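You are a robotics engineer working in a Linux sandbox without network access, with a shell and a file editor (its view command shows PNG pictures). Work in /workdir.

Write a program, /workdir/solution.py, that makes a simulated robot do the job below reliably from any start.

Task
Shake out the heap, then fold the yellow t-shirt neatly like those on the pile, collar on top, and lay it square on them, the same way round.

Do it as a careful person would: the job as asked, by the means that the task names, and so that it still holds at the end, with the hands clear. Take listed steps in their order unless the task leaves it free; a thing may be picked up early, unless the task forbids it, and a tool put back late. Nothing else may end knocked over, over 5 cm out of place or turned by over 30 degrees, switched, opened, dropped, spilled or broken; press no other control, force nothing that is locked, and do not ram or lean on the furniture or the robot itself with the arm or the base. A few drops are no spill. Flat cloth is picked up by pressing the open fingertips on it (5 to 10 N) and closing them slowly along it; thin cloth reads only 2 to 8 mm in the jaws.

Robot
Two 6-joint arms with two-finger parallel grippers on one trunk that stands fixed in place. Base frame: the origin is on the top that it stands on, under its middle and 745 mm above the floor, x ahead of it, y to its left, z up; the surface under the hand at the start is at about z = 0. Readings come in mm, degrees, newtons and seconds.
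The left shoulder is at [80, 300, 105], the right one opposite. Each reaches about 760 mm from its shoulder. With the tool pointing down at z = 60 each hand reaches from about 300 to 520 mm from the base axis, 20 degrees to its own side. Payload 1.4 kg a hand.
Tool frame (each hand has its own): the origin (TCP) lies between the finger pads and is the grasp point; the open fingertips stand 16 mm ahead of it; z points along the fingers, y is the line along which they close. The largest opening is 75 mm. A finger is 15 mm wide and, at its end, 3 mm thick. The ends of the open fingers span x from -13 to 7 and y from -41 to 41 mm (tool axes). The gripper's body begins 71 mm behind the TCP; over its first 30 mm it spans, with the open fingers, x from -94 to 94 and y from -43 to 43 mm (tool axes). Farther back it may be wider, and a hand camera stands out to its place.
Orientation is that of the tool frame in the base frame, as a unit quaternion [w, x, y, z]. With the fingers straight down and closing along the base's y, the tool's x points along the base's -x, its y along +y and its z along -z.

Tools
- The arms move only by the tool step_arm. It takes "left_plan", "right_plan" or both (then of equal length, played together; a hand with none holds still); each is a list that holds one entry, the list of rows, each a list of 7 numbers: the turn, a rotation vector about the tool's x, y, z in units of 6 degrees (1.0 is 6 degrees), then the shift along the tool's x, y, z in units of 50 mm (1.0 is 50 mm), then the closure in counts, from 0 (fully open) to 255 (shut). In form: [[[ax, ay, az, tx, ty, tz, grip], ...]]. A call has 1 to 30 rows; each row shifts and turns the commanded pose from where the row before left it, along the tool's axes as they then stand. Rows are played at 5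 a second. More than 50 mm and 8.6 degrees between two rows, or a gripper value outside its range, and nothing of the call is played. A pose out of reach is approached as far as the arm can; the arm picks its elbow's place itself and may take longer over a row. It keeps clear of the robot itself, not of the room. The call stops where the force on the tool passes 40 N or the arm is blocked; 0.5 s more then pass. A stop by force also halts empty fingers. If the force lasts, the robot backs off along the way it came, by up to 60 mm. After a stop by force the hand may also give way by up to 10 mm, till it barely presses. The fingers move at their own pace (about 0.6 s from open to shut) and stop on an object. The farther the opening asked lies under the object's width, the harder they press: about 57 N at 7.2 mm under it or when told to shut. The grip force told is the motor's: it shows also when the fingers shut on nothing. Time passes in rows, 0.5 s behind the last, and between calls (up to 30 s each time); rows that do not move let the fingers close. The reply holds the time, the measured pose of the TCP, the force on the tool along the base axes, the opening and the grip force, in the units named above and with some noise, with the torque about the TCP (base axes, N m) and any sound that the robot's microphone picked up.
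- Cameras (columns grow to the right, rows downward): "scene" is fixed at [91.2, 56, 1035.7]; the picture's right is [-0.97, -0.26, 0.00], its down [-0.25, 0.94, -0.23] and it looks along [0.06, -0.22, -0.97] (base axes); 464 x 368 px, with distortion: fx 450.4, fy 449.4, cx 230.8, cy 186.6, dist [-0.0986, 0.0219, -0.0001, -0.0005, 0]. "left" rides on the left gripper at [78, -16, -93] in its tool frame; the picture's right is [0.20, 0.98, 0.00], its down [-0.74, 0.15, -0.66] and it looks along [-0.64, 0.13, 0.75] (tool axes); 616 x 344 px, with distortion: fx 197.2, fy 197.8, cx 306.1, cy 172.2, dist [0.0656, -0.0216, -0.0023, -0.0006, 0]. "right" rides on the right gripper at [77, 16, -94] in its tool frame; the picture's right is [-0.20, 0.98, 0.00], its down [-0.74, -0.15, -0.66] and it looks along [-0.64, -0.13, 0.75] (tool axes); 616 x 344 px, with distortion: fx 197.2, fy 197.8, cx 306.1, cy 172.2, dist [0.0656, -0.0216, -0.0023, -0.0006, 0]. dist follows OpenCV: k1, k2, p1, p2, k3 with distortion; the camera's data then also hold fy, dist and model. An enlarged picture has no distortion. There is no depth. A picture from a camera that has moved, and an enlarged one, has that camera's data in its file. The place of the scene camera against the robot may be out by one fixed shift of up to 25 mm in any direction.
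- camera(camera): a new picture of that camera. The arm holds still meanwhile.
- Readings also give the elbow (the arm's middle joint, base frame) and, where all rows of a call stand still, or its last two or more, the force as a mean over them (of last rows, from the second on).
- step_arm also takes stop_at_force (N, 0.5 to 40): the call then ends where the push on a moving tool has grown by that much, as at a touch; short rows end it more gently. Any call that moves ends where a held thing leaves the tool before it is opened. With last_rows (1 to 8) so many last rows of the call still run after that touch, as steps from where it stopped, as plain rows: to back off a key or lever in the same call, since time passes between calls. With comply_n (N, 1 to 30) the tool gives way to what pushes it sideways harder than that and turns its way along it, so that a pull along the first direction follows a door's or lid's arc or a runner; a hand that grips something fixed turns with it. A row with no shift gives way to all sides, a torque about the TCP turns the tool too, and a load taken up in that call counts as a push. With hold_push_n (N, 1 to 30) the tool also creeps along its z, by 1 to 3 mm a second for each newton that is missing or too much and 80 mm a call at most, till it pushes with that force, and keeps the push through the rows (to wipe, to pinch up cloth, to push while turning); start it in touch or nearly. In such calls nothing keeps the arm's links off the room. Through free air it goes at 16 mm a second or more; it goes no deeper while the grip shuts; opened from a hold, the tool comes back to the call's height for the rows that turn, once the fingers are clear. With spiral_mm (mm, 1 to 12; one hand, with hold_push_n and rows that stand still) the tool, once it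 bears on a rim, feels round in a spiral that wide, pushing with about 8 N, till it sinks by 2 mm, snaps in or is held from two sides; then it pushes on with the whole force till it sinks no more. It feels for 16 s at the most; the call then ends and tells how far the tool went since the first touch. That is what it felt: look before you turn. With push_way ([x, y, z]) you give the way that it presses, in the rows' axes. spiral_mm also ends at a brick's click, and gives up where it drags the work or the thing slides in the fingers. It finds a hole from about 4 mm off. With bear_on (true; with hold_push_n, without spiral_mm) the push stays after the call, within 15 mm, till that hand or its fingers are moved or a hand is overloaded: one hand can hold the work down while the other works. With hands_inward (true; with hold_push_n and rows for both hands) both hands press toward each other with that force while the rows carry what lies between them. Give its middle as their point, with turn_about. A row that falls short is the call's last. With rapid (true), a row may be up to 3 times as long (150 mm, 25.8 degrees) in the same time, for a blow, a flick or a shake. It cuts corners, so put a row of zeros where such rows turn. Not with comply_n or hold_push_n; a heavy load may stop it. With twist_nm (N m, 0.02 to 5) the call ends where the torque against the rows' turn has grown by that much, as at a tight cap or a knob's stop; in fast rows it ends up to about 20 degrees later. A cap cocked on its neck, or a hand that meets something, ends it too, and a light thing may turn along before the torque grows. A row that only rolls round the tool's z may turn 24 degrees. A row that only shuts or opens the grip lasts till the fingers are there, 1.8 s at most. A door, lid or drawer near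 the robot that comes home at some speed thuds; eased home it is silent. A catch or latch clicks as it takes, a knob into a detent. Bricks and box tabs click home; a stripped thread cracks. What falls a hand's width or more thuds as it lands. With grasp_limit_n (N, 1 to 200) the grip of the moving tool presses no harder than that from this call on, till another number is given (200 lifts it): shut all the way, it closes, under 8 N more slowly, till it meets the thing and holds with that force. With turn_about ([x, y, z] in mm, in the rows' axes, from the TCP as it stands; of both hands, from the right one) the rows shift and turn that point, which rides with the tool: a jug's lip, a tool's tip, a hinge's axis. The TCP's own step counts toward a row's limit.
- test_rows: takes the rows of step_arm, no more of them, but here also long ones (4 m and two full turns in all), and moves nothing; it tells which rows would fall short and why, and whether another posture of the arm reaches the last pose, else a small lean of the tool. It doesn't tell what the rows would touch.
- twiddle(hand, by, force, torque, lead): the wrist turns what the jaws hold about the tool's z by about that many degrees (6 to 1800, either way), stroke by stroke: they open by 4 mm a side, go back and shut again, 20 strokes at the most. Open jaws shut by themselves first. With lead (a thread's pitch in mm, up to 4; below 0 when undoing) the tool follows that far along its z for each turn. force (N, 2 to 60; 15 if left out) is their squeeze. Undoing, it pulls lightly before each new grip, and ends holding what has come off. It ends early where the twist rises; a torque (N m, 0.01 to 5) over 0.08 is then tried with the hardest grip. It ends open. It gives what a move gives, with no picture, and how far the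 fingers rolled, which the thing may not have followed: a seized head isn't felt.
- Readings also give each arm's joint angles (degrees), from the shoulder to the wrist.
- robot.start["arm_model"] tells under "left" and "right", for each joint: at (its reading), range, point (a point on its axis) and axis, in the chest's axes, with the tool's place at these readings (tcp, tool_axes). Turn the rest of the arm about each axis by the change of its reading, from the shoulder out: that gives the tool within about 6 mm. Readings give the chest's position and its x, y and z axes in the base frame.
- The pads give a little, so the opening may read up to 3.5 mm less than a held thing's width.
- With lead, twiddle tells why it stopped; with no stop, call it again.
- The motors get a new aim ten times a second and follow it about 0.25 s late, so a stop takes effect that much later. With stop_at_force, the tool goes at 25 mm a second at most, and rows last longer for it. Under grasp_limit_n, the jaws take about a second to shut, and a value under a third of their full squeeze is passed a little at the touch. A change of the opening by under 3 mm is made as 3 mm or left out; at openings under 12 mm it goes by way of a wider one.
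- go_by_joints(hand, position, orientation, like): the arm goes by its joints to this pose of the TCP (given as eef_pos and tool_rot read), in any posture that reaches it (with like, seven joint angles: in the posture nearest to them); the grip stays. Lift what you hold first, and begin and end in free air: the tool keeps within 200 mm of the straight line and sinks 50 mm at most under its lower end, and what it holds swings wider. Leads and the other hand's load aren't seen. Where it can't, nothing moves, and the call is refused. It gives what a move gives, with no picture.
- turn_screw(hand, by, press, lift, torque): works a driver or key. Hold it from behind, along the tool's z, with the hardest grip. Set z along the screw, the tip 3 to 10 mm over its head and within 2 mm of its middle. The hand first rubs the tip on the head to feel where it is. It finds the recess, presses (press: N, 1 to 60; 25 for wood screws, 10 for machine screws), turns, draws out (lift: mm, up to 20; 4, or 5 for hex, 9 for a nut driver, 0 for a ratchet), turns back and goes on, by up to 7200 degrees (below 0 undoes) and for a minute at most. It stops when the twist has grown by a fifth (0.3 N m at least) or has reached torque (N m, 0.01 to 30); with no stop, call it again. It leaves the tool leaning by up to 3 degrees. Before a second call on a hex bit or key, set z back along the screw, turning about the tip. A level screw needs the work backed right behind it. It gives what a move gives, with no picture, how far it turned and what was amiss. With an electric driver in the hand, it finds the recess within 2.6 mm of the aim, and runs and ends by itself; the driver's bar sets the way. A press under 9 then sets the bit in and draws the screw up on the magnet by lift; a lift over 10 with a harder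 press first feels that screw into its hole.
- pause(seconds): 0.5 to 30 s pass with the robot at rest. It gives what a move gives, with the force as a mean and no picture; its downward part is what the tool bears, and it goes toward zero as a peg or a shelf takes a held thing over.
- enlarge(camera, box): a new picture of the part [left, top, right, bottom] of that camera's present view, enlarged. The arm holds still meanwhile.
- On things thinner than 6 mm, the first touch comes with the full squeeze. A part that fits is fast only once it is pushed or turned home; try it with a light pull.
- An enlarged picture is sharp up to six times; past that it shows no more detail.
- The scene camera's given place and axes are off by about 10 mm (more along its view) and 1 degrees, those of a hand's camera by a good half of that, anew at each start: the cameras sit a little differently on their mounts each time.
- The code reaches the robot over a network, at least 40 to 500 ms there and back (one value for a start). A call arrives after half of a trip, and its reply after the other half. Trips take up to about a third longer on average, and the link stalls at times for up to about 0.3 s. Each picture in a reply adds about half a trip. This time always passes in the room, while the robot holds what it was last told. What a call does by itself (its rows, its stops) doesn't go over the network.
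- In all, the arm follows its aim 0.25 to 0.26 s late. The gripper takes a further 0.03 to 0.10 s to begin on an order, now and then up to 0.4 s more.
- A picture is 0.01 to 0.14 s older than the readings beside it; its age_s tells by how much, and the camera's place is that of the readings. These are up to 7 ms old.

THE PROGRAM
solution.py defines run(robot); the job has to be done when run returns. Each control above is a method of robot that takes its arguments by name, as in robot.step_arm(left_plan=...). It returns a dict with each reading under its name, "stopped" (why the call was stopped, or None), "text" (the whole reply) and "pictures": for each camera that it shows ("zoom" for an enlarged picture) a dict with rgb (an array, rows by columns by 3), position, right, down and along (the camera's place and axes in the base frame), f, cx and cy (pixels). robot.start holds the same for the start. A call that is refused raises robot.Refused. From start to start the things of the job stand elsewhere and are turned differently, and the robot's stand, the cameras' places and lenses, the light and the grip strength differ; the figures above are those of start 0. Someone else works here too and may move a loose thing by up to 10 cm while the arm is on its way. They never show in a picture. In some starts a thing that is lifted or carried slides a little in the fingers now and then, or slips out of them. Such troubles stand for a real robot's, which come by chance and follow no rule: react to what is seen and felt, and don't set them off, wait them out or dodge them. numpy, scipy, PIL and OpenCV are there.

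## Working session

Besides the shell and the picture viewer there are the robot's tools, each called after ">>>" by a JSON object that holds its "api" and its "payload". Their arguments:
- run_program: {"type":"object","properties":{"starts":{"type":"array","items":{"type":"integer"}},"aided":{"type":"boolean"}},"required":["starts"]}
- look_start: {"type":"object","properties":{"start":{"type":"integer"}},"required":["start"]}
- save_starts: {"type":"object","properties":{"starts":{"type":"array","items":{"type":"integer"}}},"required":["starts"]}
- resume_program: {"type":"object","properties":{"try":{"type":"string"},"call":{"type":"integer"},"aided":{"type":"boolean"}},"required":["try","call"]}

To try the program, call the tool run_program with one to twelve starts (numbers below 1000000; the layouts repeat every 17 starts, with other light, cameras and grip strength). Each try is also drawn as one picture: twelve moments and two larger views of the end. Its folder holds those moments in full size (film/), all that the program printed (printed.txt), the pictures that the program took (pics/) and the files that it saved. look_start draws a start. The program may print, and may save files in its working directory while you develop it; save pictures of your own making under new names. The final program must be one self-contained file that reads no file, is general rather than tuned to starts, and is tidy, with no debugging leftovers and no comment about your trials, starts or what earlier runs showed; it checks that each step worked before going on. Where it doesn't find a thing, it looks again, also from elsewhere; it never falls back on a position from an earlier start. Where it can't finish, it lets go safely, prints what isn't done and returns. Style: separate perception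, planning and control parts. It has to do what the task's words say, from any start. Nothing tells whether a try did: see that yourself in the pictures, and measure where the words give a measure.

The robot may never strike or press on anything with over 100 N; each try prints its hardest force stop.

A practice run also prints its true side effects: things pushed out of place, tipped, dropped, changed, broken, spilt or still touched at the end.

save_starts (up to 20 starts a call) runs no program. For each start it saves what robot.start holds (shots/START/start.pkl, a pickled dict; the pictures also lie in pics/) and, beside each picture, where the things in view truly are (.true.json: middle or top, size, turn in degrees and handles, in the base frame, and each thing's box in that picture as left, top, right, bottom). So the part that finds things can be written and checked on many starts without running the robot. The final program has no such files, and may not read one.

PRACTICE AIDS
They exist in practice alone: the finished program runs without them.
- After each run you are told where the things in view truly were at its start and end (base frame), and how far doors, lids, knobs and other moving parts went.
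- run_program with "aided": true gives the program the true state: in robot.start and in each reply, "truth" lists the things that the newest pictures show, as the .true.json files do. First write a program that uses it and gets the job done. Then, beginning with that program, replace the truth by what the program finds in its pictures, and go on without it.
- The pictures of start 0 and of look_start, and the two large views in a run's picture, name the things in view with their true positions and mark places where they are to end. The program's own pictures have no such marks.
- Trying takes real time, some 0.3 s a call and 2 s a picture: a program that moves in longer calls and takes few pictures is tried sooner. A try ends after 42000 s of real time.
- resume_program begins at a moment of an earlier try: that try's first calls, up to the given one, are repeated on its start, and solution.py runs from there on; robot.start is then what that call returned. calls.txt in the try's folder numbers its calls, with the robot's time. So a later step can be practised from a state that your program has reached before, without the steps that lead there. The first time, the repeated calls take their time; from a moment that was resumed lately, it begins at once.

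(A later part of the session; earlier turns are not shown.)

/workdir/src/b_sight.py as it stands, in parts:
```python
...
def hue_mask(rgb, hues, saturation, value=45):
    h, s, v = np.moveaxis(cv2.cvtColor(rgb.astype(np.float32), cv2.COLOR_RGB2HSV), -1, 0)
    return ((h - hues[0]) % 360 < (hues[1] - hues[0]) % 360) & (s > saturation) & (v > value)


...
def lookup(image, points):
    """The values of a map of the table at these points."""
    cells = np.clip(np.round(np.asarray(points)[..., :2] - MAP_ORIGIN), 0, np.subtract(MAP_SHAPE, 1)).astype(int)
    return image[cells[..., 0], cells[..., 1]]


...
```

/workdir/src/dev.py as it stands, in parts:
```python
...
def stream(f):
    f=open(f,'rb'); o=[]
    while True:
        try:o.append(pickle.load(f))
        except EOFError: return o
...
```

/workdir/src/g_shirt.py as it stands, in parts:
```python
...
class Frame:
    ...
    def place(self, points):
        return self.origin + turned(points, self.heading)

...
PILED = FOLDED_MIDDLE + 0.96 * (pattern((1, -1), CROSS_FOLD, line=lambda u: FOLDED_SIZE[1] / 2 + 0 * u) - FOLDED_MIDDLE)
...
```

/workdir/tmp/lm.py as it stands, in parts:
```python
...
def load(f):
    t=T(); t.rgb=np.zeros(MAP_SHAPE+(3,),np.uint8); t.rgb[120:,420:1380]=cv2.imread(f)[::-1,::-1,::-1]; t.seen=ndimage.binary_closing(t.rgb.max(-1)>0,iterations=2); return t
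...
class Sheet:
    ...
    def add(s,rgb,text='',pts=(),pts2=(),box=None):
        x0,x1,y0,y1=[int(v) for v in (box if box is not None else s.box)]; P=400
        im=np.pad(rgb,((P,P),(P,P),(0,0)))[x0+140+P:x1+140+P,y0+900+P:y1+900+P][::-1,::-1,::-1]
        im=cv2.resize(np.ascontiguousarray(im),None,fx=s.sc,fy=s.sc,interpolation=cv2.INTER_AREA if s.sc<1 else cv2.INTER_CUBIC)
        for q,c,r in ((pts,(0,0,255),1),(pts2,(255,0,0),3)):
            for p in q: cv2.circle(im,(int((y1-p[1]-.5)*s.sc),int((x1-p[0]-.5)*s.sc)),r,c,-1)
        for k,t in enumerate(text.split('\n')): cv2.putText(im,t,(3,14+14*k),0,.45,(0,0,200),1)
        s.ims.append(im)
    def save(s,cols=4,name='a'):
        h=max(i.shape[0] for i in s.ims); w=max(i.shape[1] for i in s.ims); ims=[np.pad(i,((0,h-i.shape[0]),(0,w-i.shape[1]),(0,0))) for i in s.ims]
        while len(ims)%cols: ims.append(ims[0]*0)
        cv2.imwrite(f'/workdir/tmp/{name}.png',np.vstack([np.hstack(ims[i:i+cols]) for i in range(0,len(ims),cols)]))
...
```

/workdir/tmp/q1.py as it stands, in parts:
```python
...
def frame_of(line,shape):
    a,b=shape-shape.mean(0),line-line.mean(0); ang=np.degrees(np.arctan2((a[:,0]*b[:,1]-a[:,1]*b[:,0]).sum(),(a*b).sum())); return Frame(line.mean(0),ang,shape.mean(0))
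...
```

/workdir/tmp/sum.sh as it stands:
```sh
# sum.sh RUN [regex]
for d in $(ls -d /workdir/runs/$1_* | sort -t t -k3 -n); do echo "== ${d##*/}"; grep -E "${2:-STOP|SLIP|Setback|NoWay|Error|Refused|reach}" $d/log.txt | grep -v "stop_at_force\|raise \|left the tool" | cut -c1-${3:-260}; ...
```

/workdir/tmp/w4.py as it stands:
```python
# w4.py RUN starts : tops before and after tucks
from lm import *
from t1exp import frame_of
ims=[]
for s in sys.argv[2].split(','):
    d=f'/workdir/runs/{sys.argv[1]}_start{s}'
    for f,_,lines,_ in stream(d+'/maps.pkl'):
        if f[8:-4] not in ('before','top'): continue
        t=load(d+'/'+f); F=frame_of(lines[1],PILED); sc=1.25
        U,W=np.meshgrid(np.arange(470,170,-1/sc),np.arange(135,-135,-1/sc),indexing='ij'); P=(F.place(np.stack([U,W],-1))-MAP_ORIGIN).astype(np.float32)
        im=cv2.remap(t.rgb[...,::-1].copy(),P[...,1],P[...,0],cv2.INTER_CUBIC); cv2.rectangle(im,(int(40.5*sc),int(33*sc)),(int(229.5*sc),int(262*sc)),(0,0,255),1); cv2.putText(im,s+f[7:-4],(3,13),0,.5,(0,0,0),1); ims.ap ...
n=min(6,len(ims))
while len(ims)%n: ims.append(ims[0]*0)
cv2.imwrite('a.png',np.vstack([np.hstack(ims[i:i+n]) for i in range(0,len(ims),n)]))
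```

>>> {"api": "run_program", "payload": {"starts": [268,270,271,272,275,276,277,278,279,280,282,284]}}

```text
start 268: the program ran to its end; ended at 516 s after 343 calls; force stops 0; side effects: none; picture: runs/053_start268/film.png
truly, at the start (base frame, mm): yellow t-shirt middle [180.0, -20.0, 28.0], its own corners (two of the hem, then the upper outer ends) [[241.0, -44.0, 2.0], [222.0, 46.0, 2.0], [194.0, 76.0, 1.0], [216.0, -106.0, 1.0]], the middle of its top edge [83.0, 10.0, 2.0], 20% lying open; folded pink t-shirt middle [403.0, -598.0, 39.0], turned 60.0 degrees; folded green t-shirt middle [395.0, -601.0, 18.0], turned 58.0 degrees; shirt board middle [396.0, -599.0, 4.0], turned 59.0 degrees
truly, at the end (base frame, mm): yellow t-shirt middle [431.0, -600.0, 65.0], its own corners (two of the hem, then the upper outer ends) [[342.0, -591.0, 57.0], [363.0, -539.0, 55.0], [377.0, -630.0, 60.0], [394.0, -578.0, 63.0]], the middle of its top edge [327.0, -548.0, 51.0], 25% lying open; folded pink t-shirt middle [408.0, -595.0, 39.0], turned 70.0 degrees; folded green t-shirt middle [398.0, -599.0, 18.0], turned 67.0 degrees; shirt board middle [401.0, -599.0, 4.0], turned 69.0 degrees

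start 270: the program ran to its end; ended at 464 s after 343 calls; force stops 0; side effects: none; picture: runs/053_start270/film.png
truly, at the start (base frame, mm): yellow t-shirt middle [225.0, 96.0, 28.0], its own corners (two of the hem, then the upper outer ends) [[290.0, 99.0, 2.0], [235.0, 173.0, 2.0], [198.0, 189.0, 1.0], [293.0, 32.0, 1.0]], the middle of its top edge [123.0, 84.0, 2.0], 21% lying open; folded pink t-shirt middle [394.0, -455.0, 39.0], turned 105.0 degrees; folded green t-shirt middle [384.0, -467.0, 18.0], turned 102.0 degrees; shirt board middle [390.0, -460.0, 4.0], turned 104.0 degrees
truly, at the end (base frame, mm): yellow t-shirt middle [406.0, -447.0, 66.0], its own corners (two of the hem, then the upper outer ends) [[331.0, -492.0, 51.0], [300.0, -404.0, 59.0], [403.0, -492.0, 70.0], [384.0, -431.0, 75.0]], the middle of its top edge [296.0, -474.0, 51.0], 25% lying open; folded pink t-shirt middle [391.0, -445.0, 39.0], turned 104.0 degrees; folded green t-shirt middle [380.0, -466.0, 18.0], turned 102.0 degrees; shirt board middle [386.0, -459.0, 4.0], turned 103.0 degrees

start 271: the program ran to its end; ended at 554 s after 354 calls; force stops 0; side effects: none; picture: runs/053_start271/film.png
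truly, at the start (base frame, mm): yellow t-shirt middle [342.0, 52.0, 28.0], its own corners (two of the hem, then the upper outer ends) [[277.0, 62.0, 2.0], [316.0, -21.0, 2.0], [350.0, -44.0, 1.0], [288.0, 128.0, 1.0]], the middle of its top edge [443.0, 44.0, 2.0], 20% lying open; folded pink t-shirt middle [149.0, 578.0, 39.0], turned -96.0 degrees; folded green t-shirt middle [159.0, 575.0, 18.0], turned -98.0 degrees; shirt board middle [154.0, 582.0, 4.0], turned -97.0 degrees
truly, at the end (base frame, mm): yellow t-shirt middle [143.0, 592.0, 62.0], its own corners (two of the hem, then the upper outer ends) [[228.0, 677.0, 54.0], [249.0, 547.0, 62.0], [182.0, 650.0, 70.0], [197.0, 533.0, 77.0]], the middle of its top edge [249.0, 606.0, 51.0], 27% lying open; folded pink t-shirt middle [152.0, 583.0, 39.0], turned -87.0 degrees

start 272: the program ran to its end; ended at 460 s after 340 calls; force stops 0; side effects: none; picture: runs/053_start272/film.png
truly, at the start (base frame, mm): yellow t-shirt middle [237.0, -42.0, 28.0], its own corners (two of the hem, then the upper outer ends) [[299.0, -62.0, 2.0], [273.0, 26.0, 2.0], [243.0, 54.0, 1.0], [279.0, -126.0, 1.0]], the middle of its top edge [137.0, -19.0, 2.0], 21% lying open; folded pink t-shirt middle [345.0, -627.0, 39.0], turned 105.0 degrees; folded green t-shirt middle [335.0, -640.0, 18.0], turned 102.0 degrees; shirt board middle [341.0, -633.0, 4.0], turned 103.0 degrees
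truly, at the end (base frame, mm): yellow t-shirt middle [350.0, -626.0, 66.0], its own corners (two of the hem, then the upper outer ends) [[287.0, -650.0, 57.0], [275.0, -583.0, 68.0], [302.0, -695.0, 56.0], [296.0, -611.0, 68.0]], the middle of its top edge [235.0, -637.0, 51.0], 26% lying open; folded pink t-shirt middle [342.0, -626.0, 39.0], turned 91.0 degrees; folded green t-shirt middle [332.0, -630.0, 18.0], turned 88.0 degrees; shirt board middle [336.0, -631.0, 4.0], turned 90.0 degrees

start 275: the program ran to its end; ended at 439 s after 349 calls; force stops 0; side effects: none; picture: runs/053_start275/film.png
truly, at the start (base frame, mm): yellow t-shirt middle [270.0, 39.0, 28.0], its own corners (two of the hem, then the upper outer ends) [[205.0, 37.0, 2.0], [259.0, -38.0, 2.0], [296.0, -54.0, 1.0], [203.0, 104.0, 1.0]], the middle of its top edge [372.0, 50.0, 2.0], 20% lying open; folded pink t-shirt middle [94.0, 536.0, 39.0], turned -92.0 degrees; folded green t-shirt middle [104.0, 537.0, 18.0], turned -95.0 degrees; shirt board middle [100.0, 540.0, 4.0], turned -93.0 degrees
truly, at the end (base frame, mm): yellow t-shirt middle [103.0, 541.0, 64.0], its own corners (two of the hem, then the upper outer ends) [[203.0, 610.0, 64.0], [179.0, 487.0, 60.0], [157.0, 568.0, 63.0], [159.0, 494.0, 77.0]], the middle of its top edge [206.0, 563.0, 56.0], 26% lying open; folded pink t-shirt middle [110.0, 538.0, 39.0], turned -89.0 degrees; folded green t-shirt middle [119.0, 543.0, 18.0], turned -92.0 degrees

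start 276: the program ran to its end; ended at 674 s after 462 calls; force stops 0; side effects: none; picture: runs/053_start276/film.png
truly, at the start (base frame, mm): yellow t-shirt middle [233.0, 14.0, 28.0], its own corners (two of the hem, then the upper outer ends) [[169.0, 4.0, 2.0], [231.0, -64.0, 2.0], [270.0, -76.0, 1.0], [159.0, 70.0, 1.0]], the middle of its top edge [333.0, 36.0, 2.0], 21% lying open; folded pink t-shirt middle [76.0, 579.0, 39.0], turned -92.0 degrees; folded green t-shirt middle [86.0, 580.0, 18.0], turned -95.0 degrees; shirt board middle [81.0, 583.0, 4.0], turned -93.0 degrees
truly, at the end (base frame, mm): yellow t-shirt middle [59.0, 589.0, 65.0], its own corners (two of the hem, then the upper outer ends) [[149.0, 618.0, 57.0], [148.0, 529.0, 58.0], [91.0, 638.0, 71.0], [141.0, 566.0, 57.0]], the middle of its top edge [166.0, 576.0, 54.0], 26% lying open

start 277: the program ran to its end; ended at 493 s after 336 calls; force stops 0; side effects: none; picture: runs/053_start277/film.png
truly, at the start (base frame, mm): yellow t-shirt middle [187.0, 80.0, 28.0], its own corners (two of the hem, then the upper outer ends) [[245.0, 50.0, 2.0], [234.0, 142.0, 2.0], [209.0, 174.0, 1.0], [214.0, -9.0, 1.0]], the middle of its top edge [93.0, 120.0, 2.0], 21% lying open; folded pink t-shirt middle [309.0, -489.0, 39.0], turned 89.0 degrees; folded green t-shirt middle [299.0, -491.0, 18.0], turned 86.0 degrees; shirt board middle [303.0, -493.0, 4.0], turned 88.0 degrees
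truly, at the end (base frame, mm): yellow t-shirt middle [314.0, -488.0, 66.0], its own corners (two of the hem, then the upper outer ends) [[230.0, -536.0, 55.0], [229.0, -420.0, 53.0], [248.0, -501.0, 65.0], [280.0, -443.0, 70.0]], the middle of its top edge [200.0, -471.0, 51.0], 27% lying open; folded pink t-shirt middle [300.0, -486.0, 39.0], turned 82.0 degrees; folded green t-shirt middle [290.0, -482.0, 18.0], turned 80.0 degrees; shirt board middle [294.0, -491.0, 4.0], turned 81.0 degrees

start 278: the program ran to its end; ended at 575 s after 333 calls; force stops 0; side effects: none; picture: runs/053_start278/film.png
truly, at the start (base frame, mm): yellow t-shirt middle [320.0, 35.0, 28.0], its own corners (two of the hem, then the upper outer ends) [[264.0, 70.0, 2.0], [267.0, -22.0, 2.0], [288.0, -57.0, 1.0], [301.0, 126.0, 1.0]], the middle of its top edge [410.0, -14.0, 2.0], 20% lying open; folded pink t-shirt middle [183.0, 564.0, 39.0], turned -59.0 degrees; folded green t-shirt middle [188.0, 569.0, 18.0], turned -61.0 degrees; shirt board middle [185.0, 571.0, 4.0], turned -60.0 degrees
truly, at the end (base frame, mm): yellow t-shirt middle [188.0, 550.0, 63.0], its own corners (two of the hem, then the upper outer ends) [[237.0, 653.0, 55.0], [290.0, 551.0, 54.0], [201.0, 615.0, 58.0], [268.0, 558.0, 62.0]], the middle of its top edge [286.0, 601.0, 51.0], 28% lying open; folded pink t-shirt middle [190.0, 550.0, 39.0], turned -61.0 degrees; folded green t-shirt middle [196.0, 555.0, 18.0], turned -64.0 degrees; shirt board middle [192.0, 558.0, 4.0], turned -63.0 degrees

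start 279: the program ran to its end; ended at 630 s after 378 calls; force stops 1, the hardest at 40 N; side effects: none; picture: runs/053_start279/film.png
truly, at the start (base frame, mm): yellow t-shirt middle [325.0, 90.0, 28.0], its own corners (two of the hem, then the upper outer ends) [[260.0, 91.0, 2.0], [309.0, 14.0, 2.0], [346.0, -5.0, 1.0], [262.0, 158.0, 1.0]], the middle of its top edge [427.0, 94.0, 2.0], 21% lying open; folded pink t-shirt middle [172.0, 663.0, 39.0], turned -69.0 degrees; folded green t-shirt middle [181.0, 672.0, 18.0], turned -72.0 degrees; shirt board middle [175.0, 670.0, 4.0], turned -70.0 degrees
truly, at the end (base frame, mm): yellow t-shirt middle [148.0, 666.0, 63.0], its own corners (two of the hem, then the upper outer ends) [[221.0, 760.0, 54.0], [257.0, 660.0, 58.0], [144.0, 720.0, 62.0], [225.0, 647.0, 68.0]], the middle of its top edge [246.0, 712.0, 53.0], 26% lying open

start 280: the program ran to its end; ended at 479 s after 331 calls; force stops 0; side effects: none; picture: runs/053_start280/film.png
truly, at the start (base frame, mm): yellow t-shirt middle [252.0, 7.0, 28.0], its own corners (two of the hem, then the upper outer ends) [[316.0, -9.0, 2.0], [284.0, 78.0, 2.0], [253.0, 104.0, 1.0], [299.0, -74.0, 1.0]], the middle of its top edge [151.0, 25.0, 2.0], 21% lying open; folded pink t-shirt middle [380.0, -575.0, 39.0], turned 116.0 degrees; folded green t-shirt middle [373.0, -581.0, 18.0], turned 113.0 degrees; shirt board middle [377.0, -582.0, 4.0], turned 114.0 degrees
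truly, at the end (base frame, mm): yellow t-shirt middle [427.0, -573.0, 65.0], its own corners (two of the hem, then the upper outer ends) [[357.0, -608.0, 51.0], [345.0, -556.0, 55.0], [386.0, -627.0, 67.0], [377.0, -582.0, 76.0]], the middle of its top edge [310.0, -608.0, 51.0], 27% lying open; folded pink t-shirt middle [402.0, -568.0, 39.0], turned 106.0 degrees; folded green t-shirt middle [393.0, -581.0, 18.0], turned 103.0 degrees; shirt board middle [398.0, -575.0, 4.0], turned 105.0 degrees

start 282: the program ran to its end; ended at 537 s after 381 calls; force stops 0; side effects: none; picture: runs/053_start282/film.png
truly, at the start (base frame, mm): yellow t-shirt middle [233.0, 32.0, 28.0], its own corners (two of the hem, then the upper outer ends) [[170.0, 49.0, 2.0], [199.0, -38.0, 2.0], [230.0, -65.0, 1.0], [188.0, 114.0, 1.0]], the middle of its top edge [333.0, 12.0, 2.0], 20% lying open; folded pink t-shirt middle [96.0, 604.0, 39.0], turned -92.0 degrees; folded green t-shirt middle [106.0, 605.0, 18.0], turned -94.0 degrees; shirt board middle [101.0, 608.0, 4.0], turned -93.0 degrees
truly, at the end (base frame, mm): yellow t-shirt middle [94.0, 612.0, 64.0], its own corners (two of the hem, then the upper outer ends) [[189.0, 694.0, 56.0], [196.0, 566.0, 59.0], [143.0, 668.0, 66.0], [150.0, 559.0, 67.0]], the middle of its top edge [200.0, 605.0, 57.0], 26% lying open

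start 284: the program ran to its end; ended at 555 s after 325 calls; force stops 0; side effects: none; picture: runs/053_start284/film.png
truly, at the start (base frame, mm): yellow t-shirt middle [169.0, 35.0, 28.0], its own corners (two of the hem, then the upper outer ends) [[227.0, 5.0, 2.0], [216.0, 96.0, 2.0], [192.0, 129.0, 1.0], [196.0, -54.0, 1.0]], the middle of its top edge [75.0, 75.0, 2.0], 20% lying open; folded pink t-shirt middle [333.0, -559.0, 39.0], turned 84.0 degrees; folded green t-shirt middle [323.0, -557.0, 18.0], turned 81.0 degrees; shirt board middle [327.0, -563.0, 4.0], turned 83.0 degrees
truly, at the end (base frame, mm): yellow t-shirt middle [327.0, -569.0, 63.0], its own corners (two of the hem, then the upper outer ends) [[238.0, -603.0, 54.0], [241.0, -492.0, 53.0], [275.0, -580.0, 64.0], [266.0, -546.0, 70.0]], the middle of its top edge [219.0, -561.0, 51.0], 28% lying open; folded pink t-shirt middle [322.0, -564.0, 39.0], turned 83.0 degrees; folded green t-shirt middle [311.0, -561.0, 18.0], turned 80.0 degrees; shirt board middle [315.0, -570.0, 4.0], turned 81.0 degrees
```

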